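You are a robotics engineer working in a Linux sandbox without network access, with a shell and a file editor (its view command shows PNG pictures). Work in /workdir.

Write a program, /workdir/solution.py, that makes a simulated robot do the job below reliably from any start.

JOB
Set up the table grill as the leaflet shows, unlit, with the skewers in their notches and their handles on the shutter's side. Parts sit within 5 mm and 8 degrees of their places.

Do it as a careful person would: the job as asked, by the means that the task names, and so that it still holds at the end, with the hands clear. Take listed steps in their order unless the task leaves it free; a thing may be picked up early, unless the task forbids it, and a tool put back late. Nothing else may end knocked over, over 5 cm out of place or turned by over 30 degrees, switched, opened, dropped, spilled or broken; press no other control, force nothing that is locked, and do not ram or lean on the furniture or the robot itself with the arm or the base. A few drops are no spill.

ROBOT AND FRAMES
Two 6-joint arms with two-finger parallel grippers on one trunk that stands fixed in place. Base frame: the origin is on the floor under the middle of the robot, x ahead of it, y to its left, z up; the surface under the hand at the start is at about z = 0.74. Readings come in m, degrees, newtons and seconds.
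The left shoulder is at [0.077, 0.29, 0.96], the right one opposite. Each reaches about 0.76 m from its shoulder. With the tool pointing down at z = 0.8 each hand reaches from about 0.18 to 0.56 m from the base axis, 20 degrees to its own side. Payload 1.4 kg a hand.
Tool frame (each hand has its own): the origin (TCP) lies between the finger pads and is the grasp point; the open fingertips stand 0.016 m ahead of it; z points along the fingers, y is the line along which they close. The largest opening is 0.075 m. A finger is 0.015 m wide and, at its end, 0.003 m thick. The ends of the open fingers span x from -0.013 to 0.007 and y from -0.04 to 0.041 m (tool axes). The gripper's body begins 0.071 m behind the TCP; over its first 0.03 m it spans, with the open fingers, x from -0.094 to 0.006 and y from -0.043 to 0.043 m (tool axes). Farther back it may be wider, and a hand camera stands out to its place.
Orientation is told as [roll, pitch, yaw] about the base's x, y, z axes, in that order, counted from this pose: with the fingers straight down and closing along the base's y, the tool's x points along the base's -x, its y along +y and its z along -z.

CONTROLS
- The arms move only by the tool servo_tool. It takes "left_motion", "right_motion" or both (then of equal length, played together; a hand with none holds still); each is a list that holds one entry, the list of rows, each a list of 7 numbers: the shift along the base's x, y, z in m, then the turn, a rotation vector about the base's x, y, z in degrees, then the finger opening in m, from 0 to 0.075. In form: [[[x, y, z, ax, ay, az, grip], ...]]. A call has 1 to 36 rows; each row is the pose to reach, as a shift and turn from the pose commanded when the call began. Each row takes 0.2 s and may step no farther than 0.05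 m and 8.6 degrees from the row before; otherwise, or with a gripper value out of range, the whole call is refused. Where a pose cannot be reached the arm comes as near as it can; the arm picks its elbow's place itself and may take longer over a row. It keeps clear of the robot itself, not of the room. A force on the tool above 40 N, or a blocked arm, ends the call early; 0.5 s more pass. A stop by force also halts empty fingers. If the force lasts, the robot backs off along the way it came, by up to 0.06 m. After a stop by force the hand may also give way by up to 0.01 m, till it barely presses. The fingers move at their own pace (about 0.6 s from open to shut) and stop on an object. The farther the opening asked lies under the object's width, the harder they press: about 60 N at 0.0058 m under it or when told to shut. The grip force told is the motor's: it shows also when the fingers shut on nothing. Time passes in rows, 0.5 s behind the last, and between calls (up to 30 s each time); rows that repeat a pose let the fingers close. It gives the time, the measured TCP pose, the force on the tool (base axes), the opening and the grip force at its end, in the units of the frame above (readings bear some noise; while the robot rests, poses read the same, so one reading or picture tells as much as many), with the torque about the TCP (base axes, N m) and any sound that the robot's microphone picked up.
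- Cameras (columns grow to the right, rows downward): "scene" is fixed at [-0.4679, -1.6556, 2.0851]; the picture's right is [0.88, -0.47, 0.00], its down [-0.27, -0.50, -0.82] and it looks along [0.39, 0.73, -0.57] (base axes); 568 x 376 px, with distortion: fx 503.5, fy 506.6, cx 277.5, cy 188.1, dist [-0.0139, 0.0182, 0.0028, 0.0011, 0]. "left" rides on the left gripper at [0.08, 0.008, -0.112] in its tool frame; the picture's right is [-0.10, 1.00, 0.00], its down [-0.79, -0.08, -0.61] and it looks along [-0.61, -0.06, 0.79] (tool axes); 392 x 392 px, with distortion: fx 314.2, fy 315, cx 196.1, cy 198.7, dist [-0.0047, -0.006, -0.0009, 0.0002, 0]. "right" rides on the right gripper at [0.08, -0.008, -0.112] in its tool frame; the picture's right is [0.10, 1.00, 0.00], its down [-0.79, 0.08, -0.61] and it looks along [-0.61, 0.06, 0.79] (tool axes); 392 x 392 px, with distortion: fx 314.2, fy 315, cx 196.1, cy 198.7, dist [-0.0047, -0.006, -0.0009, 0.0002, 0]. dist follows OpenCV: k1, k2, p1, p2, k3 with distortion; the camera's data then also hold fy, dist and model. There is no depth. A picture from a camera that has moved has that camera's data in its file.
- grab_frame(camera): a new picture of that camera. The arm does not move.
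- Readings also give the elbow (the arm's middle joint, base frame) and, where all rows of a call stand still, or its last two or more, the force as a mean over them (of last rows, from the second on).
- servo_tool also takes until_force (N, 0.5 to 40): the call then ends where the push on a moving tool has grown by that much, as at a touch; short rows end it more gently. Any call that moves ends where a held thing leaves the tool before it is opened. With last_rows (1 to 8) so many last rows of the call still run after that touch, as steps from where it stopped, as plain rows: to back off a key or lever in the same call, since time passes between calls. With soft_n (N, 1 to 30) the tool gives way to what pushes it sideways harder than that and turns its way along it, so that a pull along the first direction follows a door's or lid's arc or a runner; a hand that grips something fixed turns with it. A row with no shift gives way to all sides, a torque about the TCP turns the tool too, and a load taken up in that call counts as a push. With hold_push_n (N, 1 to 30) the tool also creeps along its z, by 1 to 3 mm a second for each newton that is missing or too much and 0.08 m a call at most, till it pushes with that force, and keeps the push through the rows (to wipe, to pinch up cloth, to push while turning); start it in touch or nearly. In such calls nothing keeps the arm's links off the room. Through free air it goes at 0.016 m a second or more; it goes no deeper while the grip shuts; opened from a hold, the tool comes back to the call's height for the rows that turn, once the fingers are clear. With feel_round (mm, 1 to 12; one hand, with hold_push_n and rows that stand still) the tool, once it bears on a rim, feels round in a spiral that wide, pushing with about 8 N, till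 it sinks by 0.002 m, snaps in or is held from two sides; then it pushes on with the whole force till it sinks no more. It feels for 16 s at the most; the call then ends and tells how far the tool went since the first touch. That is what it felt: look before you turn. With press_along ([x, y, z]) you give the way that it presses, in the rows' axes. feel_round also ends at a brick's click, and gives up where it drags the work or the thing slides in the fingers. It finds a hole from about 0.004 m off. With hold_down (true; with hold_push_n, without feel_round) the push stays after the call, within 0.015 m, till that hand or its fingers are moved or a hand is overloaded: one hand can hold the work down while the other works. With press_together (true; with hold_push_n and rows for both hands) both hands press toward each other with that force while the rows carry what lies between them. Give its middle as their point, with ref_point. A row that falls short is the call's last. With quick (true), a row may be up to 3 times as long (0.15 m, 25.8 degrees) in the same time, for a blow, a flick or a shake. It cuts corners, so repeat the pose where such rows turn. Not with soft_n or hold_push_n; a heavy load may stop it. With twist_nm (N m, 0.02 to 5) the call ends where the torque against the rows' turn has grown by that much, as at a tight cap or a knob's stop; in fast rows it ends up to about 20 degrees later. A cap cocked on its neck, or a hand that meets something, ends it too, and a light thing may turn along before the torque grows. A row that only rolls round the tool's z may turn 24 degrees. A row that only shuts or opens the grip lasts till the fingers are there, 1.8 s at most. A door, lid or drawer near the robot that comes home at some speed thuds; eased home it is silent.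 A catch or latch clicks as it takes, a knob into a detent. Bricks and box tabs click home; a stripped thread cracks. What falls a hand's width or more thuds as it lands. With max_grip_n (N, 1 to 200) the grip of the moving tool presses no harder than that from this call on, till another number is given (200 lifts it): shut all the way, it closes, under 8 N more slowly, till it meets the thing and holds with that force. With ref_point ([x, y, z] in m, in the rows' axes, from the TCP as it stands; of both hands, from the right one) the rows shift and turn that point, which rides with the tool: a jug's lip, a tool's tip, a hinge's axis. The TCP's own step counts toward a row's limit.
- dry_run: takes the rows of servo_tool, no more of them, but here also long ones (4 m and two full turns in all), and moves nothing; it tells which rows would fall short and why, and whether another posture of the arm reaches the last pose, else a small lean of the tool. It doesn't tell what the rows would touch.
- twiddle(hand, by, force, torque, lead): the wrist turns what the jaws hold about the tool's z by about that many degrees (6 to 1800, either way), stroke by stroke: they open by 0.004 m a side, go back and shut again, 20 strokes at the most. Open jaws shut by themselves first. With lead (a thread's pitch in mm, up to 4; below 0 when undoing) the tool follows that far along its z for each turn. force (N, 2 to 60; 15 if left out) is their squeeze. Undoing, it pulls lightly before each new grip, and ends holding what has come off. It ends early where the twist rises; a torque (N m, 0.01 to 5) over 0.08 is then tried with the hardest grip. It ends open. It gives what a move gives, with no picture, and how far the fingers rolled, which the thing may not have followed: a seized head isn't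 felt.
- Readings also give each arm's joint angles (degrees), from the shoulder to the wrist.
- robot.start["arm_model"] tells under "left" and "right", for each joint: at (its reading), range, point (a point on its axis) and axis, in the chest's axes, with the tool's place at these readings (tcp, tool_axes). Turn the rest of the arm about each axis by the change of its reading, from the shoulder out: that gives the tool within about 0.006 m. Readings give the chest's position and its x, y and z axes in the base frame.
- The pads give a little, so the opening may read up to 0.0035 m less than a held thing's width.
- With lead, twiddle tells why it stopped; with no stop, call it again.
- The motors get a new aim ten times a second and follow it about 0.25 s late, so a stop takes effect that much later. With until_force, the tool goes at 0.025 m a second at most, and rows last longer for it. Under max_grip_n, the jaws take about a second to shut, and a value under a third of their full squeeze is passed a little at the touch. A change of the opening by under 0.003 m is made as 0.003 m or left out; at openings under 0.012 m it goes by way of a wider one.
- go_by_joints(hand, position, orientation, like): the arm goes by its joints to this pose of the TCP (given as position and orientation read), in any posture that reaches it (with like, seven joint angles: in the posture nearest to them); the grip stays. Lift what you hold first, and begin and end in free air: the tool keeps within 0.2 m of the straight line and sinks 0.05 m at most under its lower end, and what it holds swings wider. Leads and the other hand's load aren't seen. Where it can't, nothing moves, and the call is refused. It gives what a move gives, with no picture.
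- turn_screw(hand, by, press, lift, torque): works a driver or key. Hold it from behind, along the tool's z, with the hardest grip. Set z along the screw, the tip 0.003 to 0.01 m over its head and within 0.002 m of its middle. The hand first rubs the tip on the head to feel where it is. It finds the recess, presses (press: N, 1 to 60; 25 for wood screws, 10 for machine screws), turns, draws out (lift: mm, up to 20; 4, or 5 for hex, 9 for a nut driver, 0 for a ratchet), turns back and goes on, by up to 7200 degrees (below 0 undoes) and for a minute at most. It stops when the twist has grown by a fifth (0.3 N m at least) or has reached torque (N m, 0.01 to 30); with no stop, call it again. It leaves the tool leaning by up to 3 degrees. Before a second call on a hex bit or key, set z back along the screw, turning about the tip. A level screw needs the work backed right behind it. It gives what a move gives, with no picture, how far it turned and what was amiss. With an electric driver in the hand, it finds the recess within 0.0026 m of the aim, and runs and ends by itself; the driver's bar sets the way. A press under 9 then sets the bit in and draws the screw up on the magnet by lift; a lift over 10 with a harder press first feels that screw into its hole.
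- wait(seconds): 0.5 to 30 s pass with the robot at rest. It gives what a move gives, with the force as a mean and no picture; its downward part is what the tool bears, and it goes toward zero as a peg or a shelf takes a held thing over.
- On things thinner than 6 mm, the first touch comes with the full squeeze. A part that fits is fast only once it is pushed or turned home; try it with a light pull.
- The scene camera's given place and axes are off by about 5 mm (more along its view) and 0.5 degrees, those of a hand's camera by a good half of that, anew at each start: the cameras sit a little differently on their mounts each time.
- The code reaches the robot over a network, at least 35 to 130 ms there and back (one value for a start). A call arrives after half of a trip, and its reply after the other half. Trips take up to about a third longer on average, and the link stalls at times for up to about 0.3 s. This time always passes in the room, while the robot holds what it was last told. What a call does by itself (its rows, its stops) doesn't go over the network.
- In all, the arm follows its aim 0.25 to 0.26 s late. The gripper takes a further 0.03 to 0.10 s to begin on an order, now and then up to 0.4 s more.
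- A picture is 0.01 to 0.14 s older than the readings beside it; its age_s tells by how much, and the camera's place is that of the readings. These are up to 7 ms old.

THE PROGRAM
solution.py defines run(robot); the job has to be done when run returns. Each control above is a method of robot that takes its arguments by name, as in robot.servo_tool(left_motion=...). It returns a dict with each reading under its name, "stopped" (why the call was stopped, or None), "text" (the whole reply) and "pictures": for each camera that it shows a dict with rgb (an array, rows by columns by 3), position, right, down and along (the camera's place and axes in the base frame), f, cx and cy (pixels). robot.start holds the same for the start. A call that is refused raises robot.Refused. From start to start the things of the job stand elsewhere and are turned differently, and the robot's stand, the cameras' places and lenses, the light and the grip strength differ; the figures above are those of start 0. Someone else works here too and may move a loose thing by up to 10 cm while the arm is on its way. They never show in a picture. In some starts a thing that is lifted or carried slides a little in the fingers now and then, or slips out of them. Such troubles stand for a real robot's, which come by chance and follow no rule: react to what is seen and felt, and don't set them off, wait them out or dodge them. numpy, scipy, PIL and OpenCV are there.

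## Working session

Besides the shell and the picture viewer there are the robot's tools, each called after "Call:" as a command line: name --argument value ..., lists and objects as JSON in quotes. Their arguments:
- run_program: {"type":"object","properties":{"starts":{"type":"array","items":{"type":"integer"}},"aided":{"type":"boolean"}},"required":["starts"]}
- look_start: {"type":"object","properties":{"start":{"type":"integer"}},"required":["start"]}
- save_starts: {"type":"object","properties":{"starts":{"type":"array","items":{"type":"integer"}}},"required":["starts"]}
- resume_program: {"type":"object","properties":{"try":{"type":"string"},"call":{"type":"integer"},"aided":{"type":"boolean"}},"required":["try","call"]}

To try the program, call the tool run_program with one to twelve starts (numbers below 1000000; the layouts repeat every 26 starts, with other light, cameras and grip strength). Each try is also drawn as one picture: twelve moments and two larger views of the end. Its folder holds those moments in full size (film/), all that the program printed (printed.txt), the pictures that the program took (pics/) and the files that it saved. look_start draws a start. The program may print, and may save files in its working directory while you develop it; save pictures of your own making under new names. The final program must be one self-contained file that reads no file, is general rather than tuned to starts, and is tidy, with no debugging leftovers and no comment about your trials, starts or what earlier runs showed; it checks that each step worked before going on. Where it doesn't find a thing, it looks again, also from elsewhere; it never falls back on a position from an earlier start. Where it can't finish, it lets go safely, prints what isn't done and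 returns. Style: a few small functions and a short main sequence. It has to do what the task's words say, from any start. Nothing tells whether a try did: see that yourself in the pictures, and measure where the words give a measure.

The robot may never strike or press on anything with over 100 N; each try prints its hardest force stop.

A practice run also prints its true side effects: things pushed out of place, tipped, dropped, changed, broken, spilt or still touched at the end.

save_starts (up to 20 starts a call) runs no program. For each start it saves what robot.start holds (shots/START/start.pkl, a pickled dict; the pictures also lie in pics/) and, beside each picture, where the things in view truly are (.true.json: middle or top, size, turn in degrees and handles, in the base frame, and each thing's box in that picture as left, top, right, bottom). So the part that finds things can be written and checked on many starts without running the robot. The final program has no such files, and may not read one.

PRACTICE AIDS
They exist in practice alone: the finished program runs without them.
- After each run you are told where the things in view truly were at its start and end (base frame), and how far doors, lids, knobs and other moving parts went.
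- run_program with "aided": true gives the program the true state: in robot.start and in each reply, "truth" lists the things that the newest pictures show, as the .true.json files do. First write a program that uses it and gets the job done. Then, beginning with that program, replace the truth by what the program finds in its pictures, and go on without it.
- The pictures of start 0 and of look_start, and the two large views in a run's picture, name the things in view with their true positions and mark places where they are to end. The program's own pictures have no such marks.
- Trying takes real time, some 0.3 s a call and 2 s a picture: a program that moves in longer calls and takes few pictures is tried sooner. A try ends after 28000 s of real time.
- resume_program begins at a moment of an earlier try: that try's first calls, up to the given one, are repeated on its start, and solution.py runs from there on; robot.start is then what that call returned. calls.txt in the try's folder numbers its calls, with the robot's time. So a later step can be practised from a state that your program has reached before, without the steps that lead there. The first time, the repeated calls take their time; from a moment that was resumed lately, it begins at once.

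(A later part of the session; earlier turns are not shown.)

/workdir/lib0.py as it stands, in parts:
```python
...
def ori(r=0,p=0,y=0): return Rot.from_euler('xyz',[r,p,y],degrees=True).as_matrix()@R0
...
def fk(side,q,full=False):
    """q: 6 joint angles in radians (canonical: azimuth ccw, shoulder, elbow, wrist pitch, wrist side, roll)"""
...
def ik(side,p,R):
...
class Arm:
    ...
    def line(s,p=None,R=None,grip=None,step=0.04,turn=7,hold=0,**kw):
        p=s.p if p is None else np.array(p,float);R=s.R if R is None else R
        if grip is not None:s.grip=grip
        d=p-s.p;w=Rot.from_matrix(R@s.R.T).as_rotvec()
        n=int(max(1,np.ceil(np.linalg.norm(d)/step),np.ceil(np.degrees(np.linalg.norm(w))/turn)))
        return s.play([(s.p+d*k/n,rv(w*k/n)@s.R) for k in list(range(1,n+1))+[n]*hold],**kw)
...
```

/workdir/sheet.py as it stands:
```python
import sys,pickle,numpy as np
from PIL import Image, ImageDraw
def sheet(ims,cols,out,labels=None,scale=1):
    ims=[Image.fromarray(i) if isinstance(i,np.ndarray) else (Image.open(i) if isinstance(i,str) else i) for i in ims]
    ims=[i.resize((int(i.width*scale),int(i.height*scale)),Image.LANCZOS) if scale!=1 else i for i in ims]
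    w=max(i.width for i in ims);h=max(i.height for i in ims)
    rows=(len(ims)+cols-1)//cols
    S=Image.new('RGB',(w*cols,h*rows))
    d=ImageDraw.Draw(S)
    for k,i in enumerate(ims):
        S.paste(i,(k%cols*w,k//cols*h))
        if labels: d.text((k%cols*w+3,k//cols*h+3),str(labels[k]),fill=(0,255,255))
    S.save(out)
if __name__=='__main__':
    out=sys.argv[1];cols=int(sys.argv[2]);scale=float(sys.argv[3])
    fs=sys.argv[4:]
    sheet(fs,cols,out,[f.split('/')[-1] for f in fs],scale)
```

View /workdir/view/a.png

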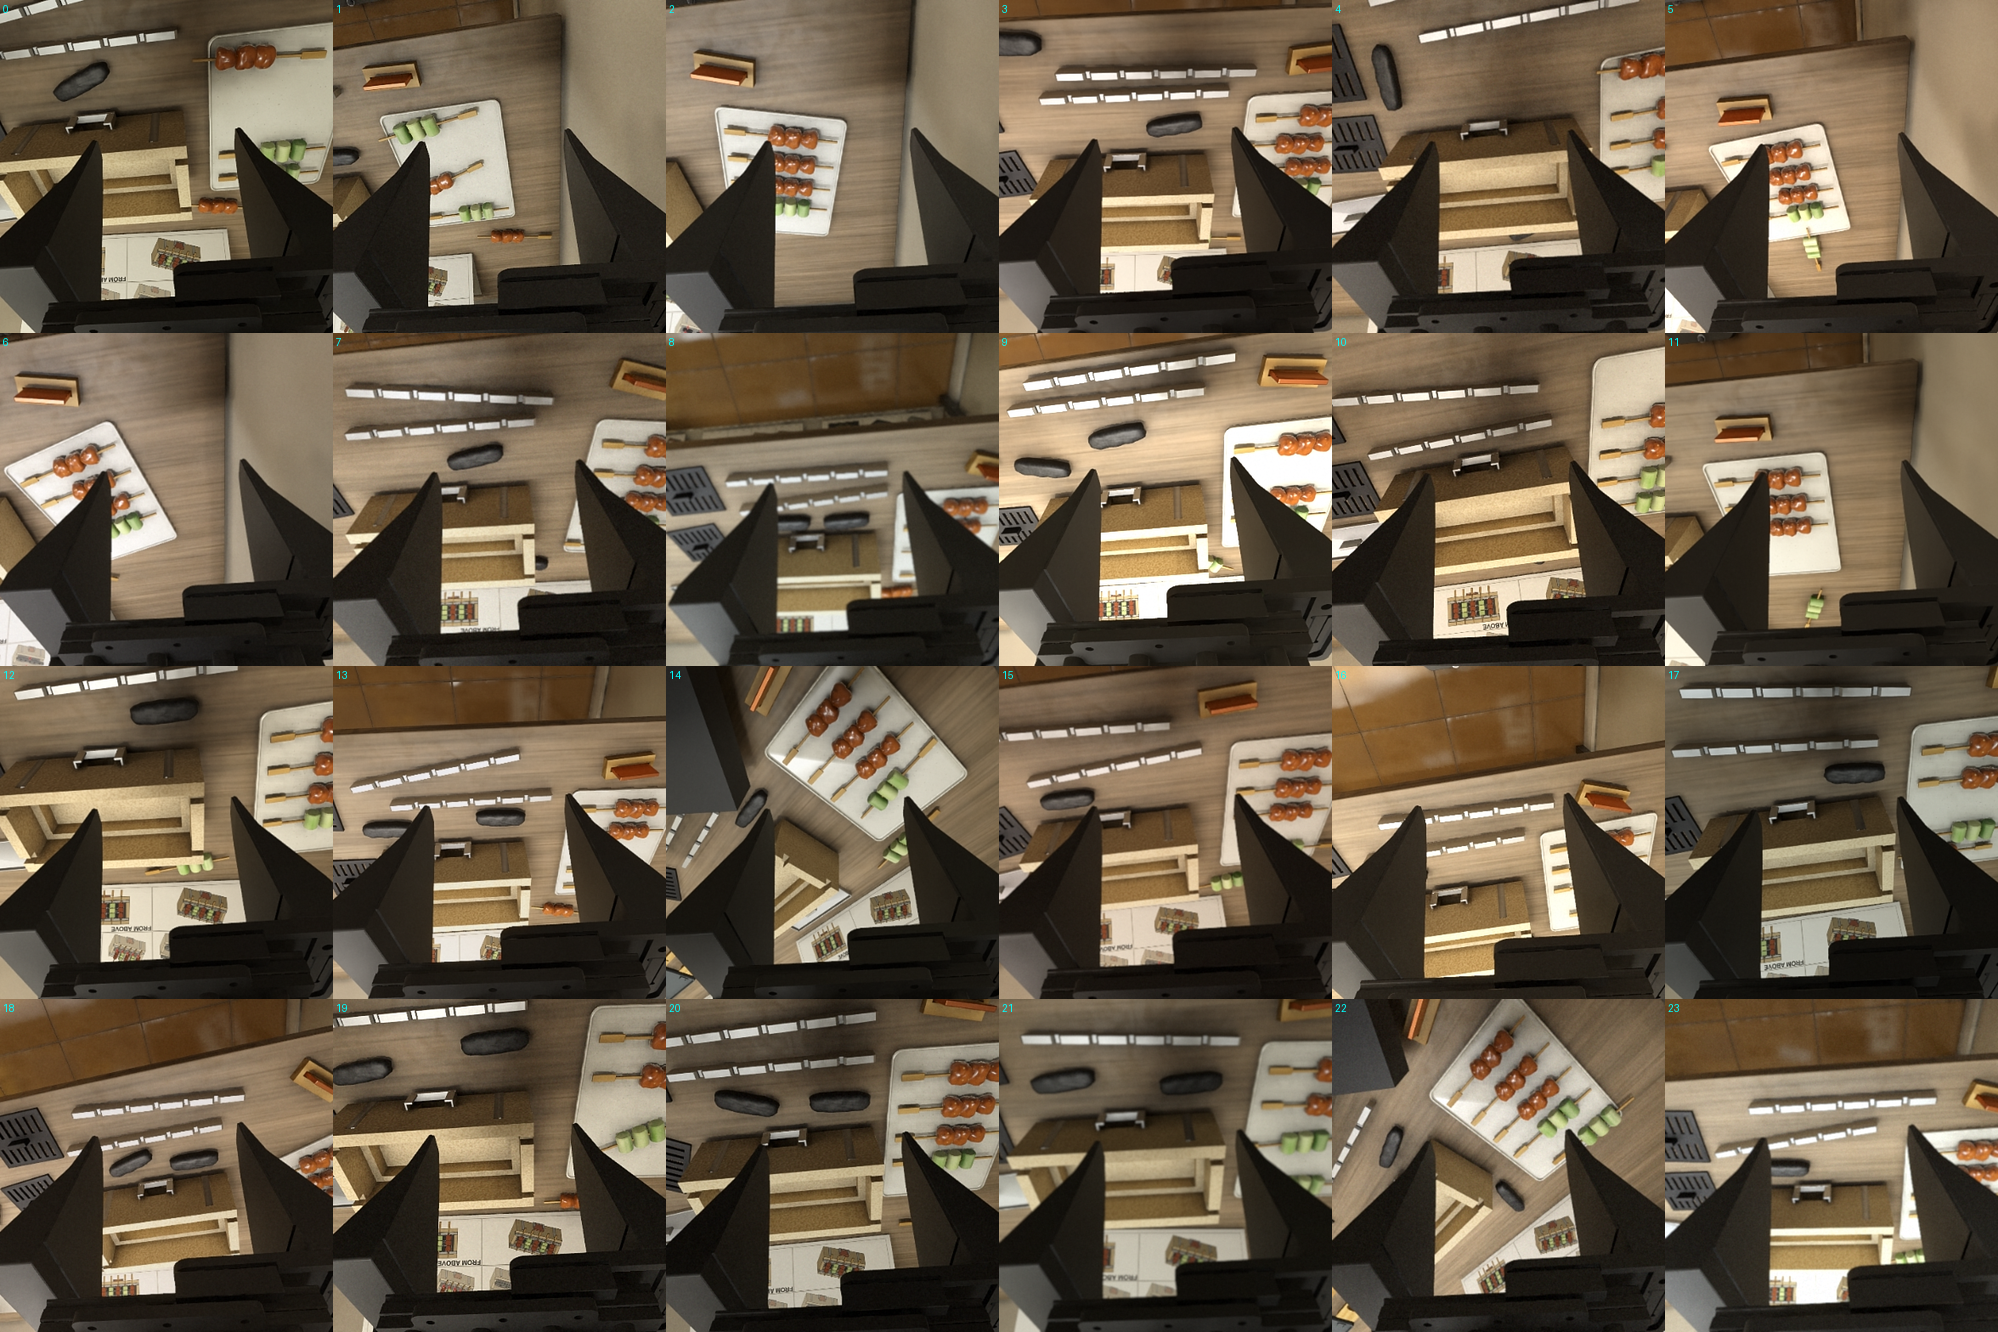

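```bash
cd /workdir; cat lib0.py > solution.py; cat >> solution.py <<'E'
def run(robot):
    log=[]
    side='right'
    r=robot.start
    cp=np.array(r[side+'_position']);cR=ori(*r[side+'_orientation'])
    def play(poses,tag,**kw):
        nonlocal cp,cR
        rows=[[*map(float,p-cp),*map(float,Rot.from_matrix(R@cR.T).as_rotvec(degrees=True)),0.075] for p,R in poses]
        r=robot.servo_tool(**{side+'_motion':[rows]},**kw)
        cp,cR=poses[-1]
        log.append(dict(tag=tag,cp=cp,cR=cR,read={k:v for k,v in r.items() if k not in('pictures','truth')}))
        return r
    def goq(b,tag,hold=0):
        a=ik(side,cp,cR)
        for n in range(1,60):
            P=[fk(side,a+(b-a)*k/n) for k in range(n+1)]
            if all(np.linalg.norm(u[0]-v[0])<0.04 and Rot.from_matrix(u[1]@v[1].T).magnitude()<0.13 for u,v in zip(P,P[1:])):break
        play(P[1:]+P[-1:]*hold,tag)
    robot.servo_tool(left_motion=[[[-0.005*k,0.03*k,0.005*k,0,0,0,0.075] for k in range(1,9)]])
    rng=np.random.default_rng(0)
    for p,R in (([0.42,-0.1,0.92],ori(0,0,80)),([0.55,-0.1,0.93],ori(0,-25,20)),([0.33,-0.3,0.9],ori(0,0,0))):
        q=ik(side,np.array(p),R);goq(q,'big')
        goq(q,'same');goq(q,'same',4)
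        for d in [1]*8+[-1]*12+[1]*8:
            q=q+d*np.radians([.15,.15,.15,.4,.4,.4]);goq(q,'small')
        for k in range(10):
            goq(q+rng.normal(size=6)*np.radians([2,1.5,2,3,3,3]),'rand')
    pickle.dump(log,open('log.pkl','wb'))
E
```

```text
(no output)
```

Call:
run_program --starts '[19,3]' --aided true

```text
start 19: the program ran to its end; ended at 114 s after 124 calls; force stops 0; side effects: none; picture: runs/007_start19/film.png
truly, at the start (base frame, m): ash pan middle [0.569, -0.15, 0.752], turned 91.0 degrees; fire grate middle [0.281, -0.107, 0.752], turned -98.0 degrees; fire grate middle [0.46, -0.098, 0.752], turned -88.0 degrees; charcoal stick middle [0.299, -0.228, 0.751], turned 135.0 degrees; charcoal stick middle [0.42, -0.222, 0.751], turned -28.0 degrees; charcoal stick middle [0.333, 0.202, 0.751], turned -87.0 degrees; charcoal stick middle [0.356, 0.022, 0.751], turned -84.0 degrees; vent shutter middle [0.251, 0.405, 0.766], turned -87.0 degrees; skewer rail middle [0.234, 0.175, 0.752], turned 78.0 degrees; skewer rail middle [0.296, 0.113, 0.752], turned -90.0 degrees; chicken skewer middle [0.342, 0.412, 0.754], turned -3.0 degrees; leek skewer middle [0.581, 0.17, 0.75], turned -8.0 degrees; chicken skewer middle [0.39, 0.41, 0.754], turned -3.0 degrees; leek skewer middle [0.475, 0.427, 0.754], turned -159.0 degrees; chicken skewer middle [0.615, 0.352, 0.75], turned -180.0 degrees; clay table grill middle [0.46, 0.113, 0.79], turned -90.0 degrees
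truly, at the end (base frame, m): ash pan middle [0.569, -0.15, 0.752], turned 91.0 degrees; fire grate middle [0.281, -0.107, 0.752], turned -98.0 degrees; fire grate middle [0.46, -0.098, 0.752], turned -88.0 degrees; charcoal stick middle [0.299, -0.228, 0.751], turned 135.0 degrees; charcoal stick middle [0.42, -0.222, 0.751], turned -28.0 degrees; charcoal stick middle [0.333, 0.202, 0.751], turned -87.0 degrees; charcoal stick middle [0.356, 0.022, 0.751], turned -84.0 degrees; skewer rail middle [0.234, 0.175, 0.752], turned 78.0 degrees; skewer rail middle [0.296, 0.113, 0.752], turned -90.0 degrees; chicken skewer middle [0.342, 0.412, 0.754], turned -3.0 degrees; chicken skewer middle [0.39, 0.41, 0.754], turned -3.0 degrees; leek skewer middle [0.475, 0.427, 0.754], turned -159.0 degrees; chicken skewer middle [0.615, 0.352, 0.75], turned -180.0 degrees; drilled slat middle [0.312, -0.379, 0.75], turned 0.0 degrees; drilled slat middle [0.368, -0.379, 0.75], turned 0.0 degrees; drilled slat middle [0.256, -0.379, 0.75], turned 0.0 degrees

start 3: the program ran to its end; ended at 114 s after 124 calls; force stops 0; side effects: none; picture: runs/007_start3/film.png
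truly, at the start (base frame, m): ash pan middle [0.648, -0.189, 0.752], turned 94.0 degrees; fire grate middle [0.352, -0.281, 0.752], turned -86.0 degrees; fire grate middle [0.487, -0.269, 0.752], turned -83.0 degrees; charcoal stick middle [0.307, -0.376, 0.751], turned 8.0 degrees; charcoal stick middle [0.451, -0.373, 0.751], turned 5.0 degrees; charcoal stick middle [0.391, 0.041, 0.751], turned 98.0 degrees; charcoal stick middle [0.268, -0.165, 0.751], turned -94.0 degrees; vent shutter middle [0.302, 0.227, 0.766], turned -85.0 degrees; skewer rail middle [0.31, 0.019, 0.752], turned -91.0 degrees; skewer rail middle [0.34, -0.013, 0.752], turned -90.0 degrees; chicken skewer middle [0.383, 0.244, 0.754], turned 1.0 degrees; leek skewer middle [0.527, 0.248, 0.754], turned 1.0 degrees; chicken skewer middle [0.432, 0.22, 0.754], turned 1.0 degrees; leek skewer middle [0.672, 0.098, 0.75], turned 176.0 degrees; chicken skewer middle [0.479, 0.247, 0.754], turned 1.0 degrees; shutter holder middle [0.302, 0.227, 0.748], turned -85.0 degrees
truly, at the end (base frame, m): ash pan middle [0.648, -0.189, 0.752], turned 94.0 degrees; fire grate middle [0.352, -0.281, 0.752], turned -86.0 degrees; fire grate middle [0.487, -0.269, 0.752], turned -83.0 degrees; charcoal stick middle [0.307, -0.376, 0.751], turned 8.0 degrees; charcoal stick middle [0.451, -0.373, 0.751], turned 5.0 degrees; charcoal stick middle [0.391, 0.041, 0.751], turned 98.0 degrees; charcoal stick middle [0.268, -0.165, 0.751], turned -94.0 degrees; vent shutter middle [0.302, 0.227, 0.766], turned -85.0 degrees; skewer rail middle [0.31, 0.019, 0.752], turned -91.0 degrees; skewer rail middle [0.34, -0.013, 0.752], turned -90.0 degrees; chicken skewer middle [0.383, 0.244, 0.754], turned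 1.0 degrees; leek skewer middle [0.527, 0.248, 0.754], turned 1.0 degrees; chicken skewer middle [0.432, 0.22, 0.754], turned 1.0 degrees; leek skewer middle [0.672, 0.098, 0.75], turned 176.0 degrees; chicken skewer middle [0.479, 0.247, 0.754], turned 1.0 degrees; shutter holder middle [0.302, 0.227, 0.748], turned -85.0 degrees
```

```bash
cd /workdir; cat > j1.py <<'E'
import pickle,sys
from kin import *
import matplotlib;matplotlib.use('Agg')
import matplotlib.pyplot as plt
np.set_printoptions(precision=2,suppress=True,linewidth=170)
fig,ax=plt.subplots(6,2,figsize=(18,12))
for c,s in enumerate((19,3)):
    L=pickle.load(open(f'runs/007_start{s}/log.pkl','rb'))
    if c==0:print(L[5]['read'])
    qc=np.degrees([ik('right',l['cp'],l['cR']) for l in L]);qm=np.degrees([ik('right',np.array(l['read']['right_position']),ori(*l['read']['right_orientation'])) for l in L])
    for j in range(6):
        ax[j,c].plot(qm[:,j]-qc[:,j],'.-');ax[j,c].plot(np.clip(np.r_[0,np.diff(qc[:,j])],-.3,.3),'r.');ax[j,c].grid()
plt.tight_layout();plt.savefig('view/a.png')
E
python j1.py
```

```text
Traceback (most recent call last):
  File "/workdir/j1.py", line 3, in <module>
    import matplotlib;matplotlib.use('Agg')
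    ^^^^^^^^^^^^^^^^^
ModuleNotFoundError: No module named 'matplotlib'
```

View /workdir/view/a.png

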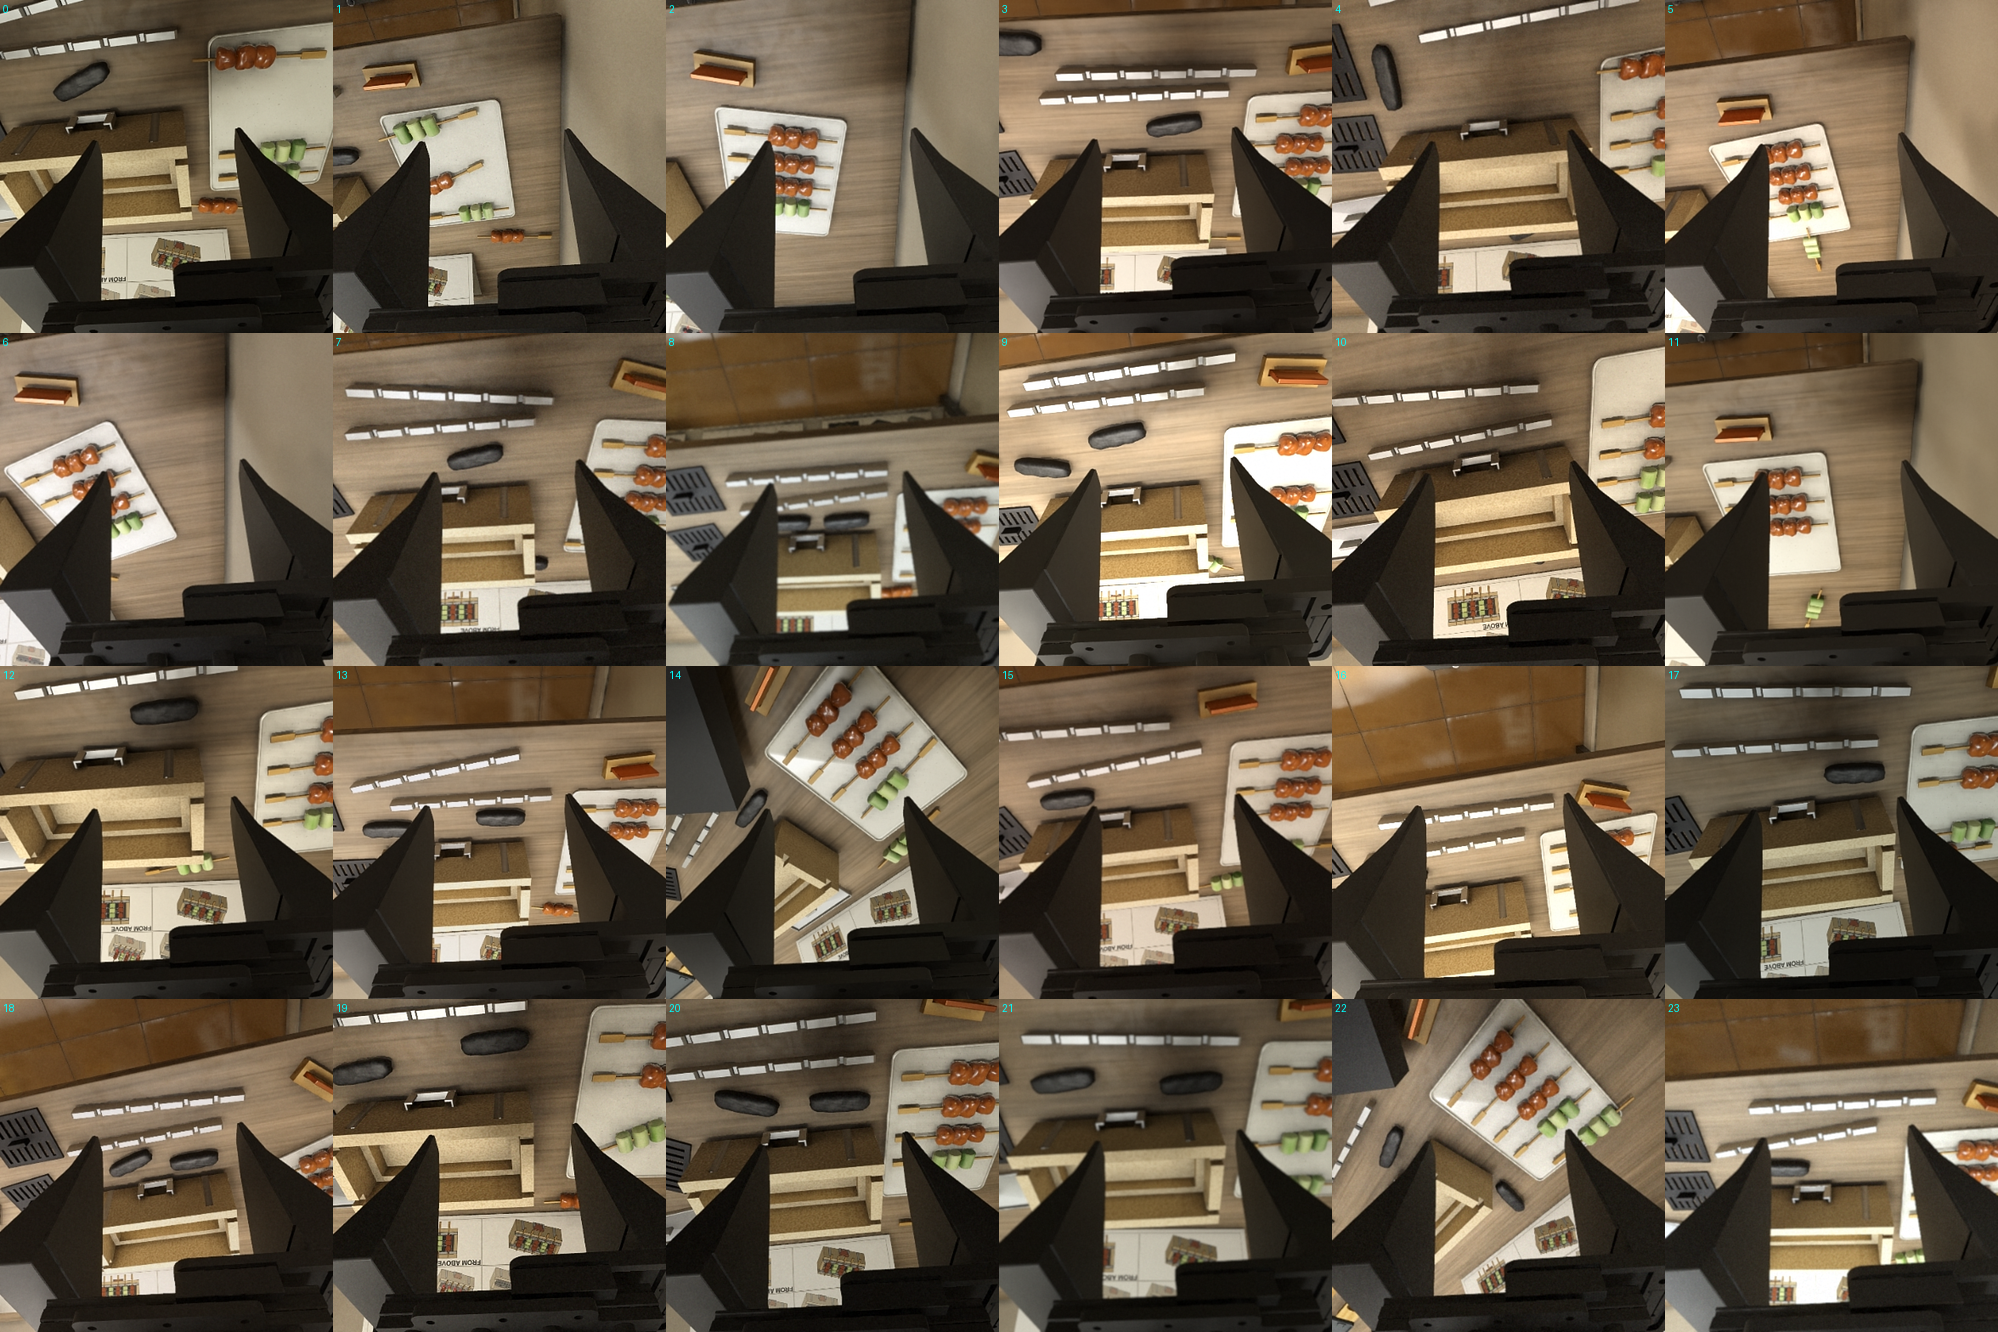

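```bash
cd /workdir; cat > plot.py <<'E'
import numpy as np,cv2
def plot(series,w=900,h=180,lim=None,title=''):
    im=np.full((h,w,3),255,np.uint8);a=np.concatenate([np.ravel(s) for s in series]);lo,hi=lim or (a.min(),a.max())
    Y=lambda v:int(h-10-(v-lo)/(hi-lo+1e-12)*(h-20))
    step=10**np.floor(np.log10((hi-lo)/2+1e-12));step*=1 if (hi-lo)/step<8 else 2
    for v in np.arange(np.ceil(lo/step),hi/step+.01)*step:
        cv2.line(im,(30,Y(v)),(w,Y(v)),(0,0,0) if abs(v)<1e-9 else (220,220,220));cv2.putText(im,'%g'%round(v,4),(0,Y(v)+4),0,0.35,(0,0,0))
    for s,c in zip(series,[(0,0,255),(255,0,0),(0,150,0),(200,100,0),(150,0,150),(0,150,150)]):
        P=[(int(35+i/len(s)*(w-40)),Y(v)) for i,v in enumerate(s)]
        for p,q in zip(P,P[1:]):cv2.line(im,p,q,c)
        for p in P:cv2.circle(im,p,2,c,-1)
    cv2.putText(im,title,(40,12),0,0.45,(0,0,0));return im
E
cat > j1.py <<'E'
import pickle,sys
from kin import *
from plot import plot
from sheet import sheet
np.set_printoptions(precision=2,suppress=True,linewidth=170)
ims={}
for c,s in enumerate((19,3)):
    L=pickle.load(open(f'runs/007_start{s}/log.pkl','rb'))
    if c==0:print(L[5]['read'])
    qc=np.degrees([ik('right',l['cp'],l['cR']) for l in L]);qm=np.degrees([ik('right',np.array(l['read']['right_position']),ori(*l['read']['right_orientation'])) for l in L])
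    for j in range(6):
        ims[j,c]=plot([qm[:,j]-qc[:,j],np.clip(np.r_[0,np.diff(qc[:,j])],-.1,.1)],title=f'{s} j{j}')
sheet([ims[j,c] for j in range(6) for c in range(2)],2,'view/a.png')
E
python j1.py
```

```text
{'stopped': None, 'text': "clock: 9.9\nleft_position: [0.2961, 0.4534, 1.0313]\nleft_orientation: [0.8, -0.3, 0.0]\nleft_force: [-1.5, -0.2, -1.4]\nleft_wrist_torque: [0.03, 0.0, 0.01]\nleft_gripper_width: 0.075\nleft_gripper_force: 0.1\nleft_joint angles: [-28.4, 10.9, 0.0, 80.8, 87.6, 90.5, -28.4]\nleft_elbow: [0.1222, 0.3329, 1.2189]\nright_position: [0.4137, -0.1032, 0.9176]\nright_orientation: [0.5, 2.0, 79.3]\nright_force: [3.0, 1.1, 1.2]\nright_wrist_torque: [0.01, 0.04, 0.04]\nright_gripper_width: 0.075\nright_gripper_force: 0.1\nright_joint angles: [34.0, 40.0, 0.0, 65.2, 76.6, 91.0, -45.4]\nright_elbow: [0.2171, -0.1939, 1.162]\nright joints allow a turn about the tool's z of: [170.0, -70.0]\nchest position: [-0.0, 0.0, 0.96]\nchest axes: [[1.0, 0.0, 0.0], [0.0, 1.0, 0.0], [0.0, 0.0, 1.0]]", 'clock': 9.9, 'left_position': [0.2961, 0.4534, 1.0313], 'left_orientation': [0.8, -0.3, 0.0], 'left_force': [-1.5, -0.2, -1.4], 'left_wrist_torque': [0.03, 0.0, 0.01], 'left_gripper_width': 0.075, 'left_gripper_force': 0.1, 'left_joint angles': [-28.4, 10.9, 0.0, 80.8, 87.6, 90.5, -28.4], 'left_elbow': [0.1222, 0.3329, 1.2189], 'right_position': [0.4137, -0.1032, 0.9176], 'right_orientation': [0.5, 2.0, 79.3], 'right_force': [3.0, 1.1, 1.2], 'right_wrist_torque': [0.01, 0.04, 0.04], 'right_gripper_width': 0.075, 'right_gripper_force': 0.1, 'right_joint angles': [34.0, 40.0, 0.0, 65.2, 76.6, 91.0, -45.4], 'right_elbow': [0.2171, -0.1939, 1.162], "right joints allow a turn about the tool's z of": [170.0, -70.0], 'chest position': [-0.0, 0.0, 0.96], 'chest axes':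 [[1.0, 0.0, 0.0], [0.0, 1.0, 0.0], [0.0, 0.0, 1.0]]}
```

View /workdir/view/a.png

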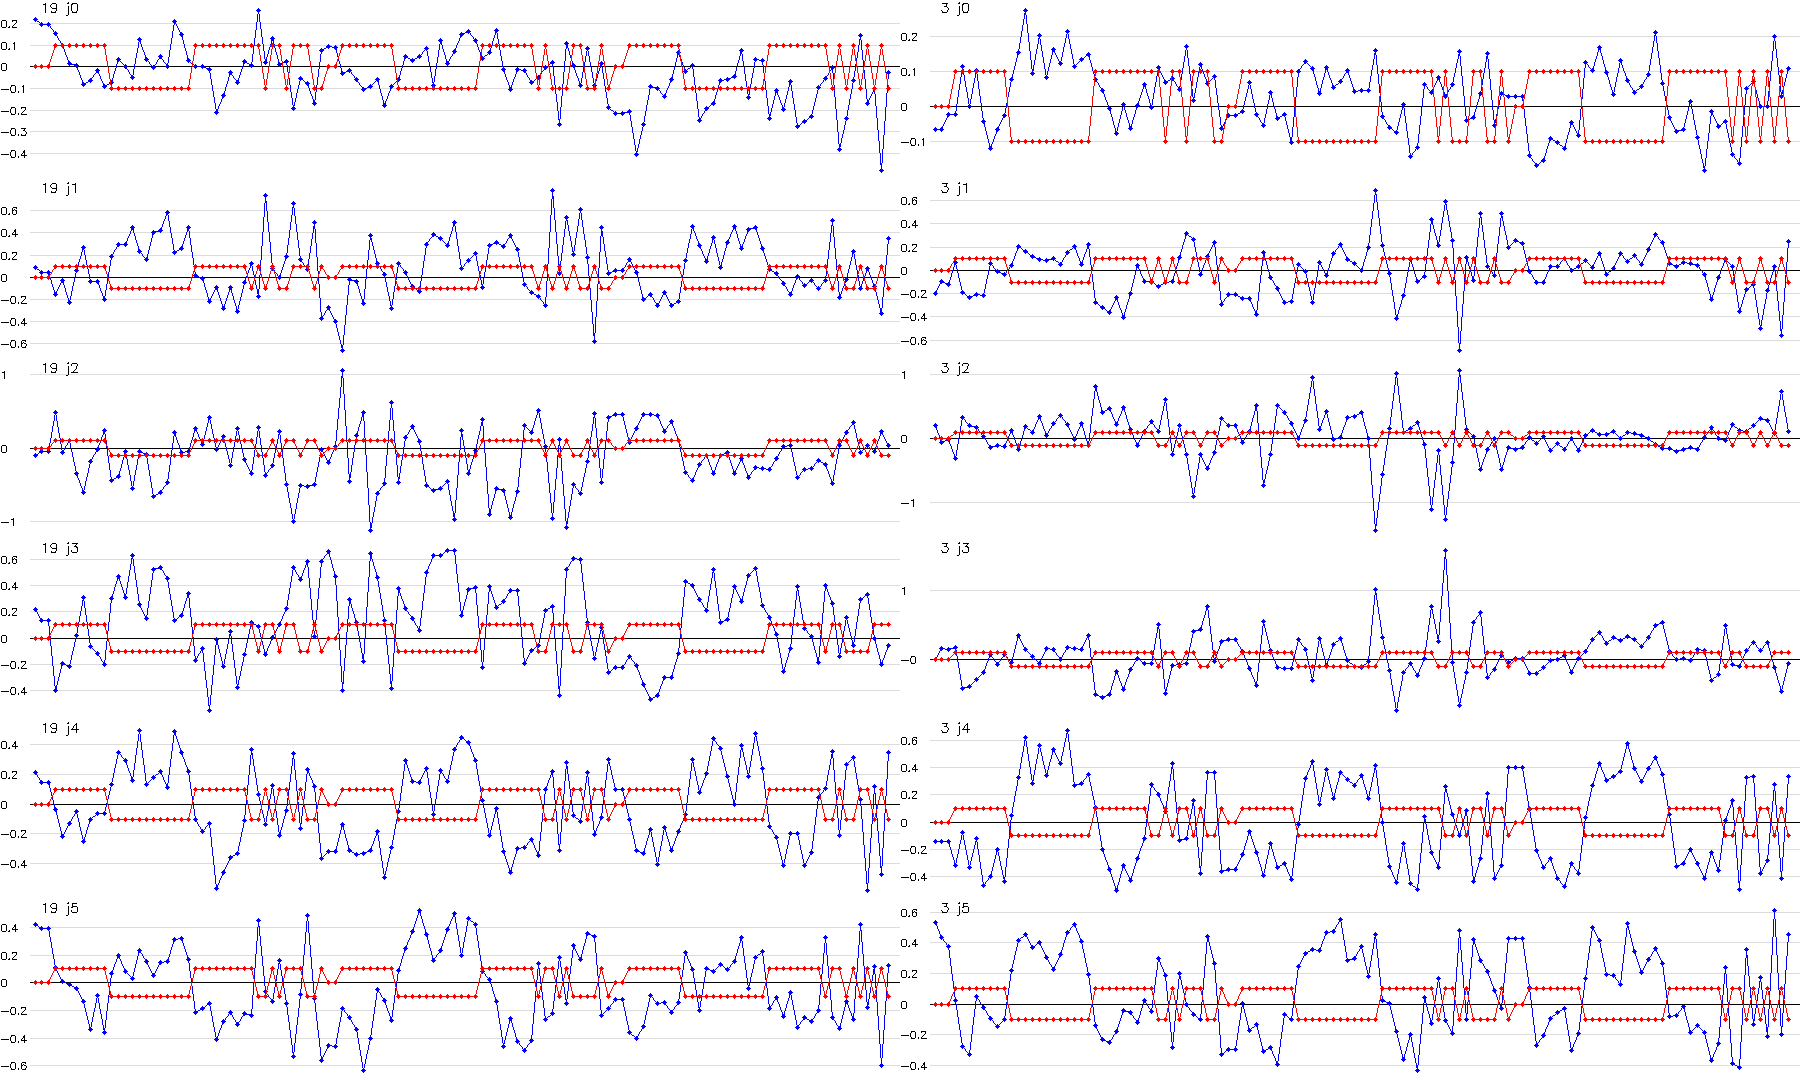

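```bash
cd /workdir; cat > j2.py <<'E'
import pickle,sys
from kin import *
from plot import plot
from sheet import sheet
np.set_printoptions(precision=2,suppress=True,linewidth=170)
ims={}
for c,s in enumerate((19,3)):
    L=pickle.load(open(f'runs/007_start{s}/log.pkl','rb'))
    dp=np.array([(l['read']['right_position']-l['cp'])*1000 for l in L]);dr=np.array([Rot.from_matrix(ori(*l['read']['right_orientation'])@l['cR'].T).as_rotvec(degrees=True) for l in L])
    qc=np.degrees([ik('right',l['cp'],l['cR']) for l in L]);qm=np.degrees([ik('right',np.array(l['read']['right_position']),ori(*l['read']['right_orientation'])) for l in L])
    J=np.array([l['read']['right_joint angles'] for l in L])[:,[0,1,3,4,5,6]]
    sg=np.sign([np.polyfit(qm[:,j],J[:,j],1)[0] for j in range(6)]);off=np.median(J*sg-qm,0);print(sg,off);Jq=J*sg-off
    print('J-qm sd',(Jq-qm).std(0))
    ims[0,c]=plot(dp.T,title='pos');ims[1,c]=plot(dr.T,title='rot')
    ims[2,c]=plot((Jq-qc).T[:3],title='J-cmd');ims[3,c]=plot((Jq-qc).T[3:],title='J-cmd');ims[4,c]=plot((Jq-qm).T[:3],title='J-qm')
    ims[5,c]=plot(np.array([l['read']['right_force'] for l in L]).T,title='F')
sheet([ims[j,c] for j in range(6) for c in range(2)],2,'view/a.png')
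E
python j2.py
```

```text
[1. 1. 1. 1. 1. 1.] [-0.01 -0.03  0.02  0.   90.01 -0.01]
J-qm sd [0.04 0.06 0.1  0.08 0.04 0.04]
[1. 1. 1. 1. 1. 1.] [-0.01 -0.03  0.03  0.   90.   -0.01]
J-qm sd [0.04 0.05 0.09 0.07 0.05 0.05]
```

View /workdir/view/a.png

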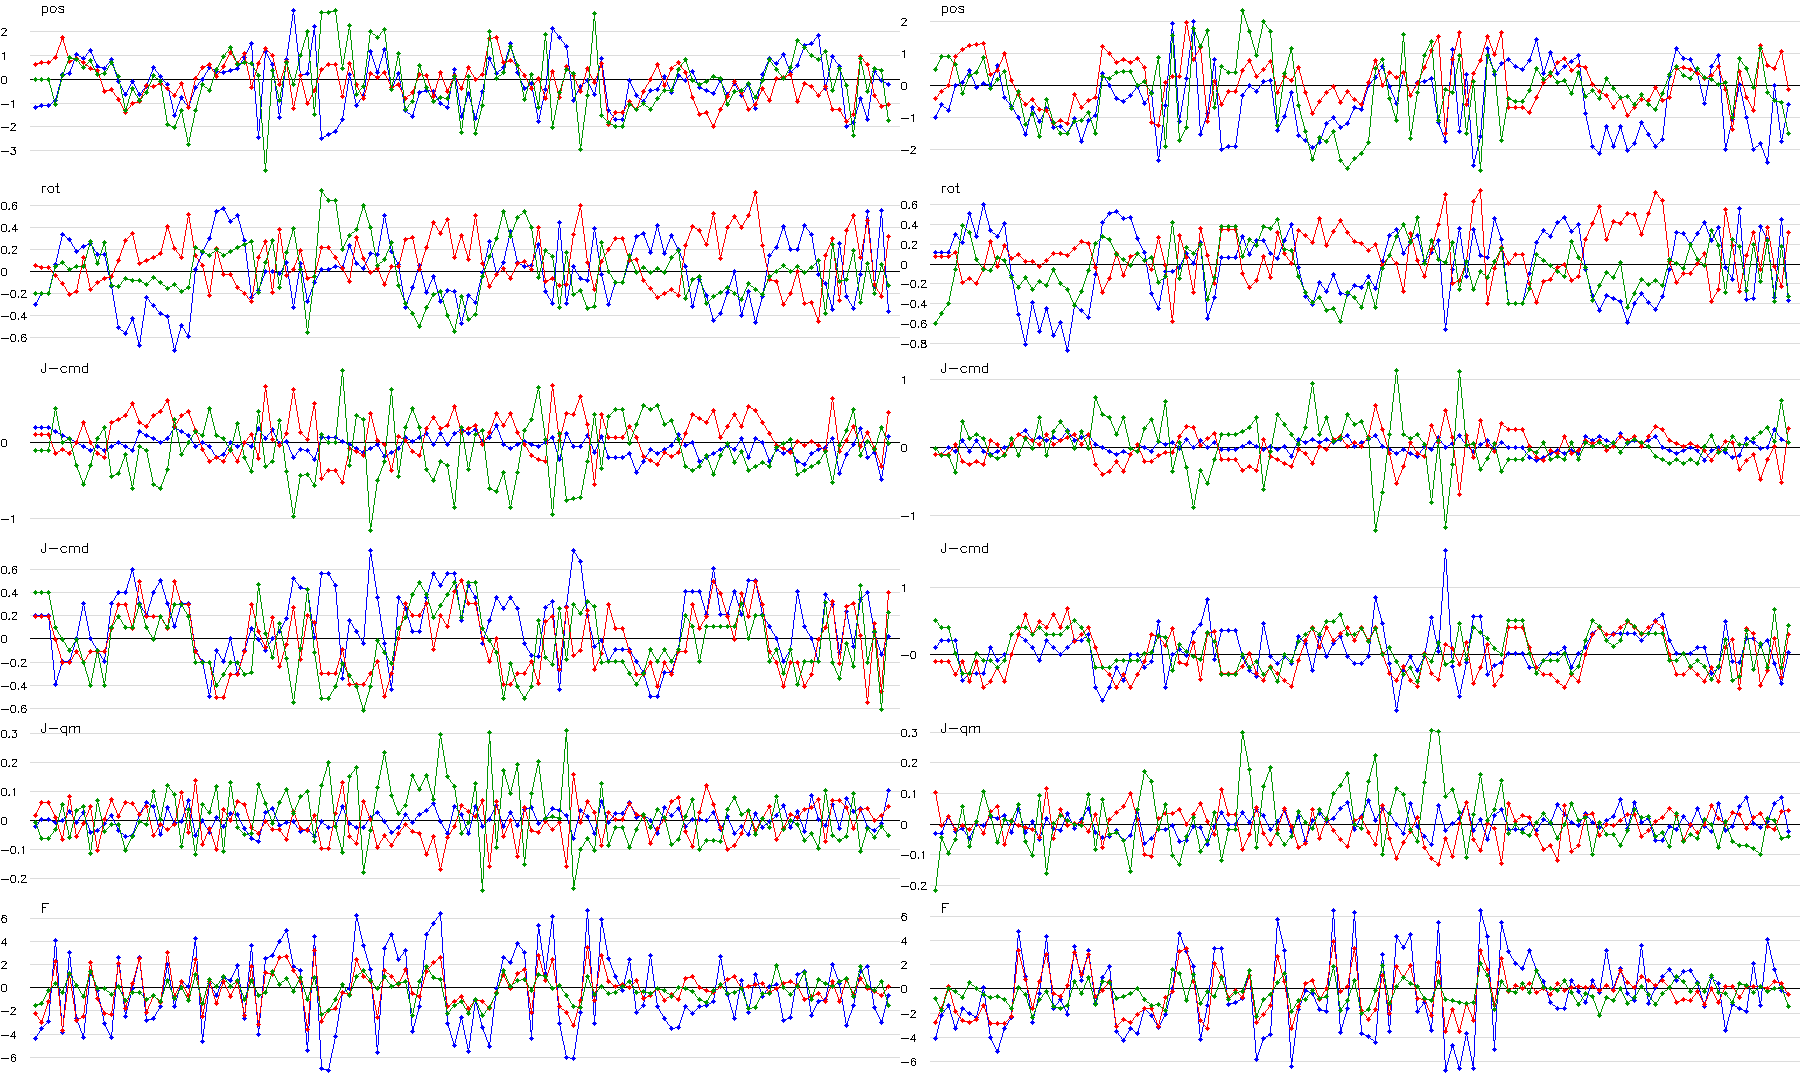

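```bash
cd /workdir; cat g1.py | head -20; python - <<'E'
from p1 import *
print([(i,l['tag'],l['side'][0]) for i,l in enumerate(L) if l['tag']!='grill'])
ids=[i for i,l in enumerate(L) if l['tag']!='grill']
sheet([L[i]['pic']['rgb'][:300] for i in ids],9,'view/a.png',ids,0.56)
E
```

```text
from pg import *
L=pickle.load(open('runs/005_start19/log.pkl','rb'))
M={s:finger_mask([l['pic'] for l in L if l['side']==s]) for s in('left','right')}
def grill(p):
    W,wi,li,lz,lw,ll,fz,sw,sz=p
    B=[[-130,130,-W,-wi,0,100],[-130,130,wi,W,0,100],[-130,130,-wi,wi,0,fz],[-li,li,-wi,-lw,fz,lz],[-li,li,lw,wi,fz,lz]]
    for s in(-1,1):
        B+=[sorted([s*li,s*130])+[-wi,wi,fz,sz],sorted([s*li,s*130])+[-sw,sw,sz,100],sorted([s*ll,s*li])+[-lw,lw,fz,lz]]
    return np.array(B,float)/1000
p0=np.array([65,50,115,40,40,105,15,39,88.])
G=flat(0.466,0.113,0.74,-90)
if __name__=='__main__':
  B=grill(p0);I=edge_index(B,0.005);P,D=edge_points(B,I);ims=[]
  for i in (0,6,20,26,30,87):
    l=L[i];pic=l['pic'];m=M[l['side']];T0=inv(campose(pic))@G
    T=coarse(pic,m,T0,B,I);T,q,_=refine(pic,m,T,B,I);print(i,q)
    ims.append(draw(pic,[visible(pic,m,T,B,P,D)[1],visible(pic,m,T0,B,P,D)[1][::2]],1.6))
  sheet(ims,3,'view/a.png')
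[(40, 'skewers', 'l'), (41, 'skewers', 'l'), (42, 'skewers', 'l'), (43, 'skewers', 'l'), (44, 'skewers', 'l'), (45, 'skewers', 'l'), (46, 'skewers', 'l'), (47, 'skewers', 'l'), (48, 'shutter', 'l'), (49, 'shutter', 'l'), (50, 'shutter', 'l'), (51, 'shutter', 'l'), (52, 'shutter', 'l'), (53, 'shutter', 'l'), (54, 'rails', 'l'), (55, 'rails', 'l'), (56, 'rails', 'l'), (57, 'rails', 'l'), (58, 'rails', 'l'), (59, 'rails', 'l'), (90, 'grate', 'r'), (91, 'grate', 'r'), (92, 'grate', 'r'), (93, 'grate', 'r'), (94, 'grate', 'r'), (95, 'grate', 'r'), (96, 'coal', 'r'), (97, 'coal', 'r'), (98, 'coal', 'r'), (99, 'coal', 'r'), (100, 'coal', 'r'), (101, 'pan', 'r'), (102, 'pan', 'r'), (103, 'pan', 'r'), (104, 'pan', 'r'), (105, 'pan', 'r'), (106, 'pan', 'r')]
```

View /workdir/view/a.png

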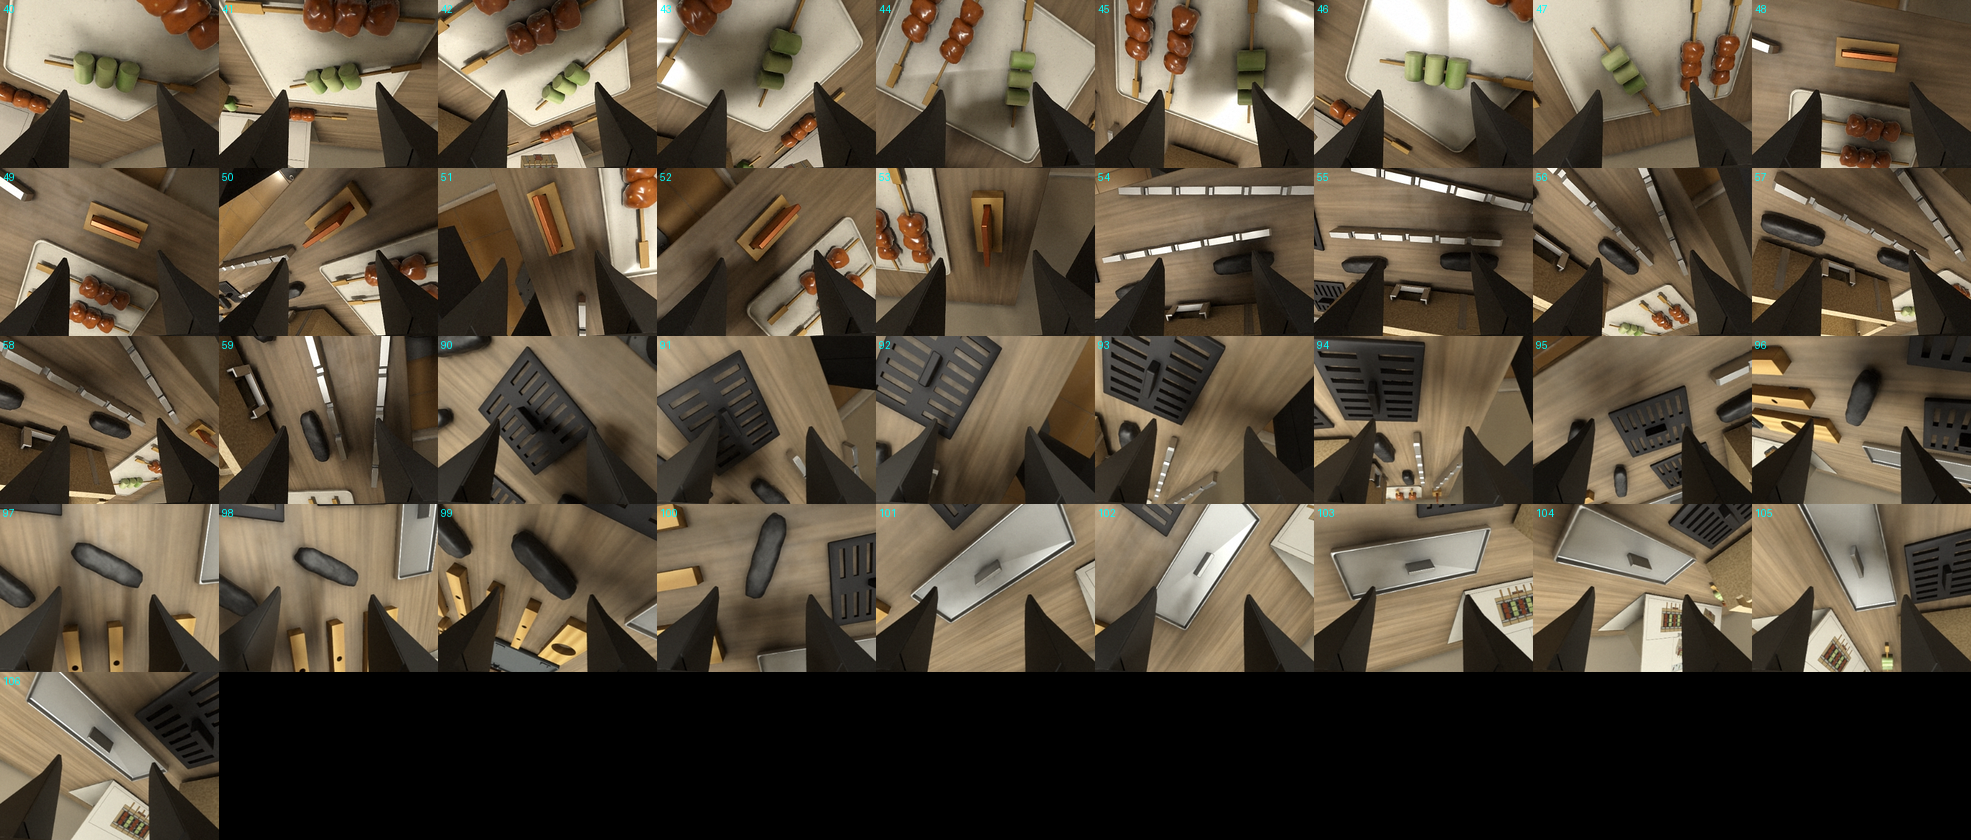

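```bash
cd /workdir; python - <<'E'
from p1 import *
def c(i,x,y,w=200,h=150):
    im=np.clip((L[i]['pic']['rgb']/255.)**0.7*290,0,255).astype(np.uint8);return im[y:y+h,x:x+w]
sheet([c(40,70,50),c(42,70,0),c(46,110,50),c(44,0,0),c(97,90,30),c(99,90,30),c(100,100,10),c(55,90,40),c(57,20,0),c(56,100,0),c(59,20,20),c(50,100,10)],4,'view/a.png',None,2.5)
E
```

```text
(no output)
```

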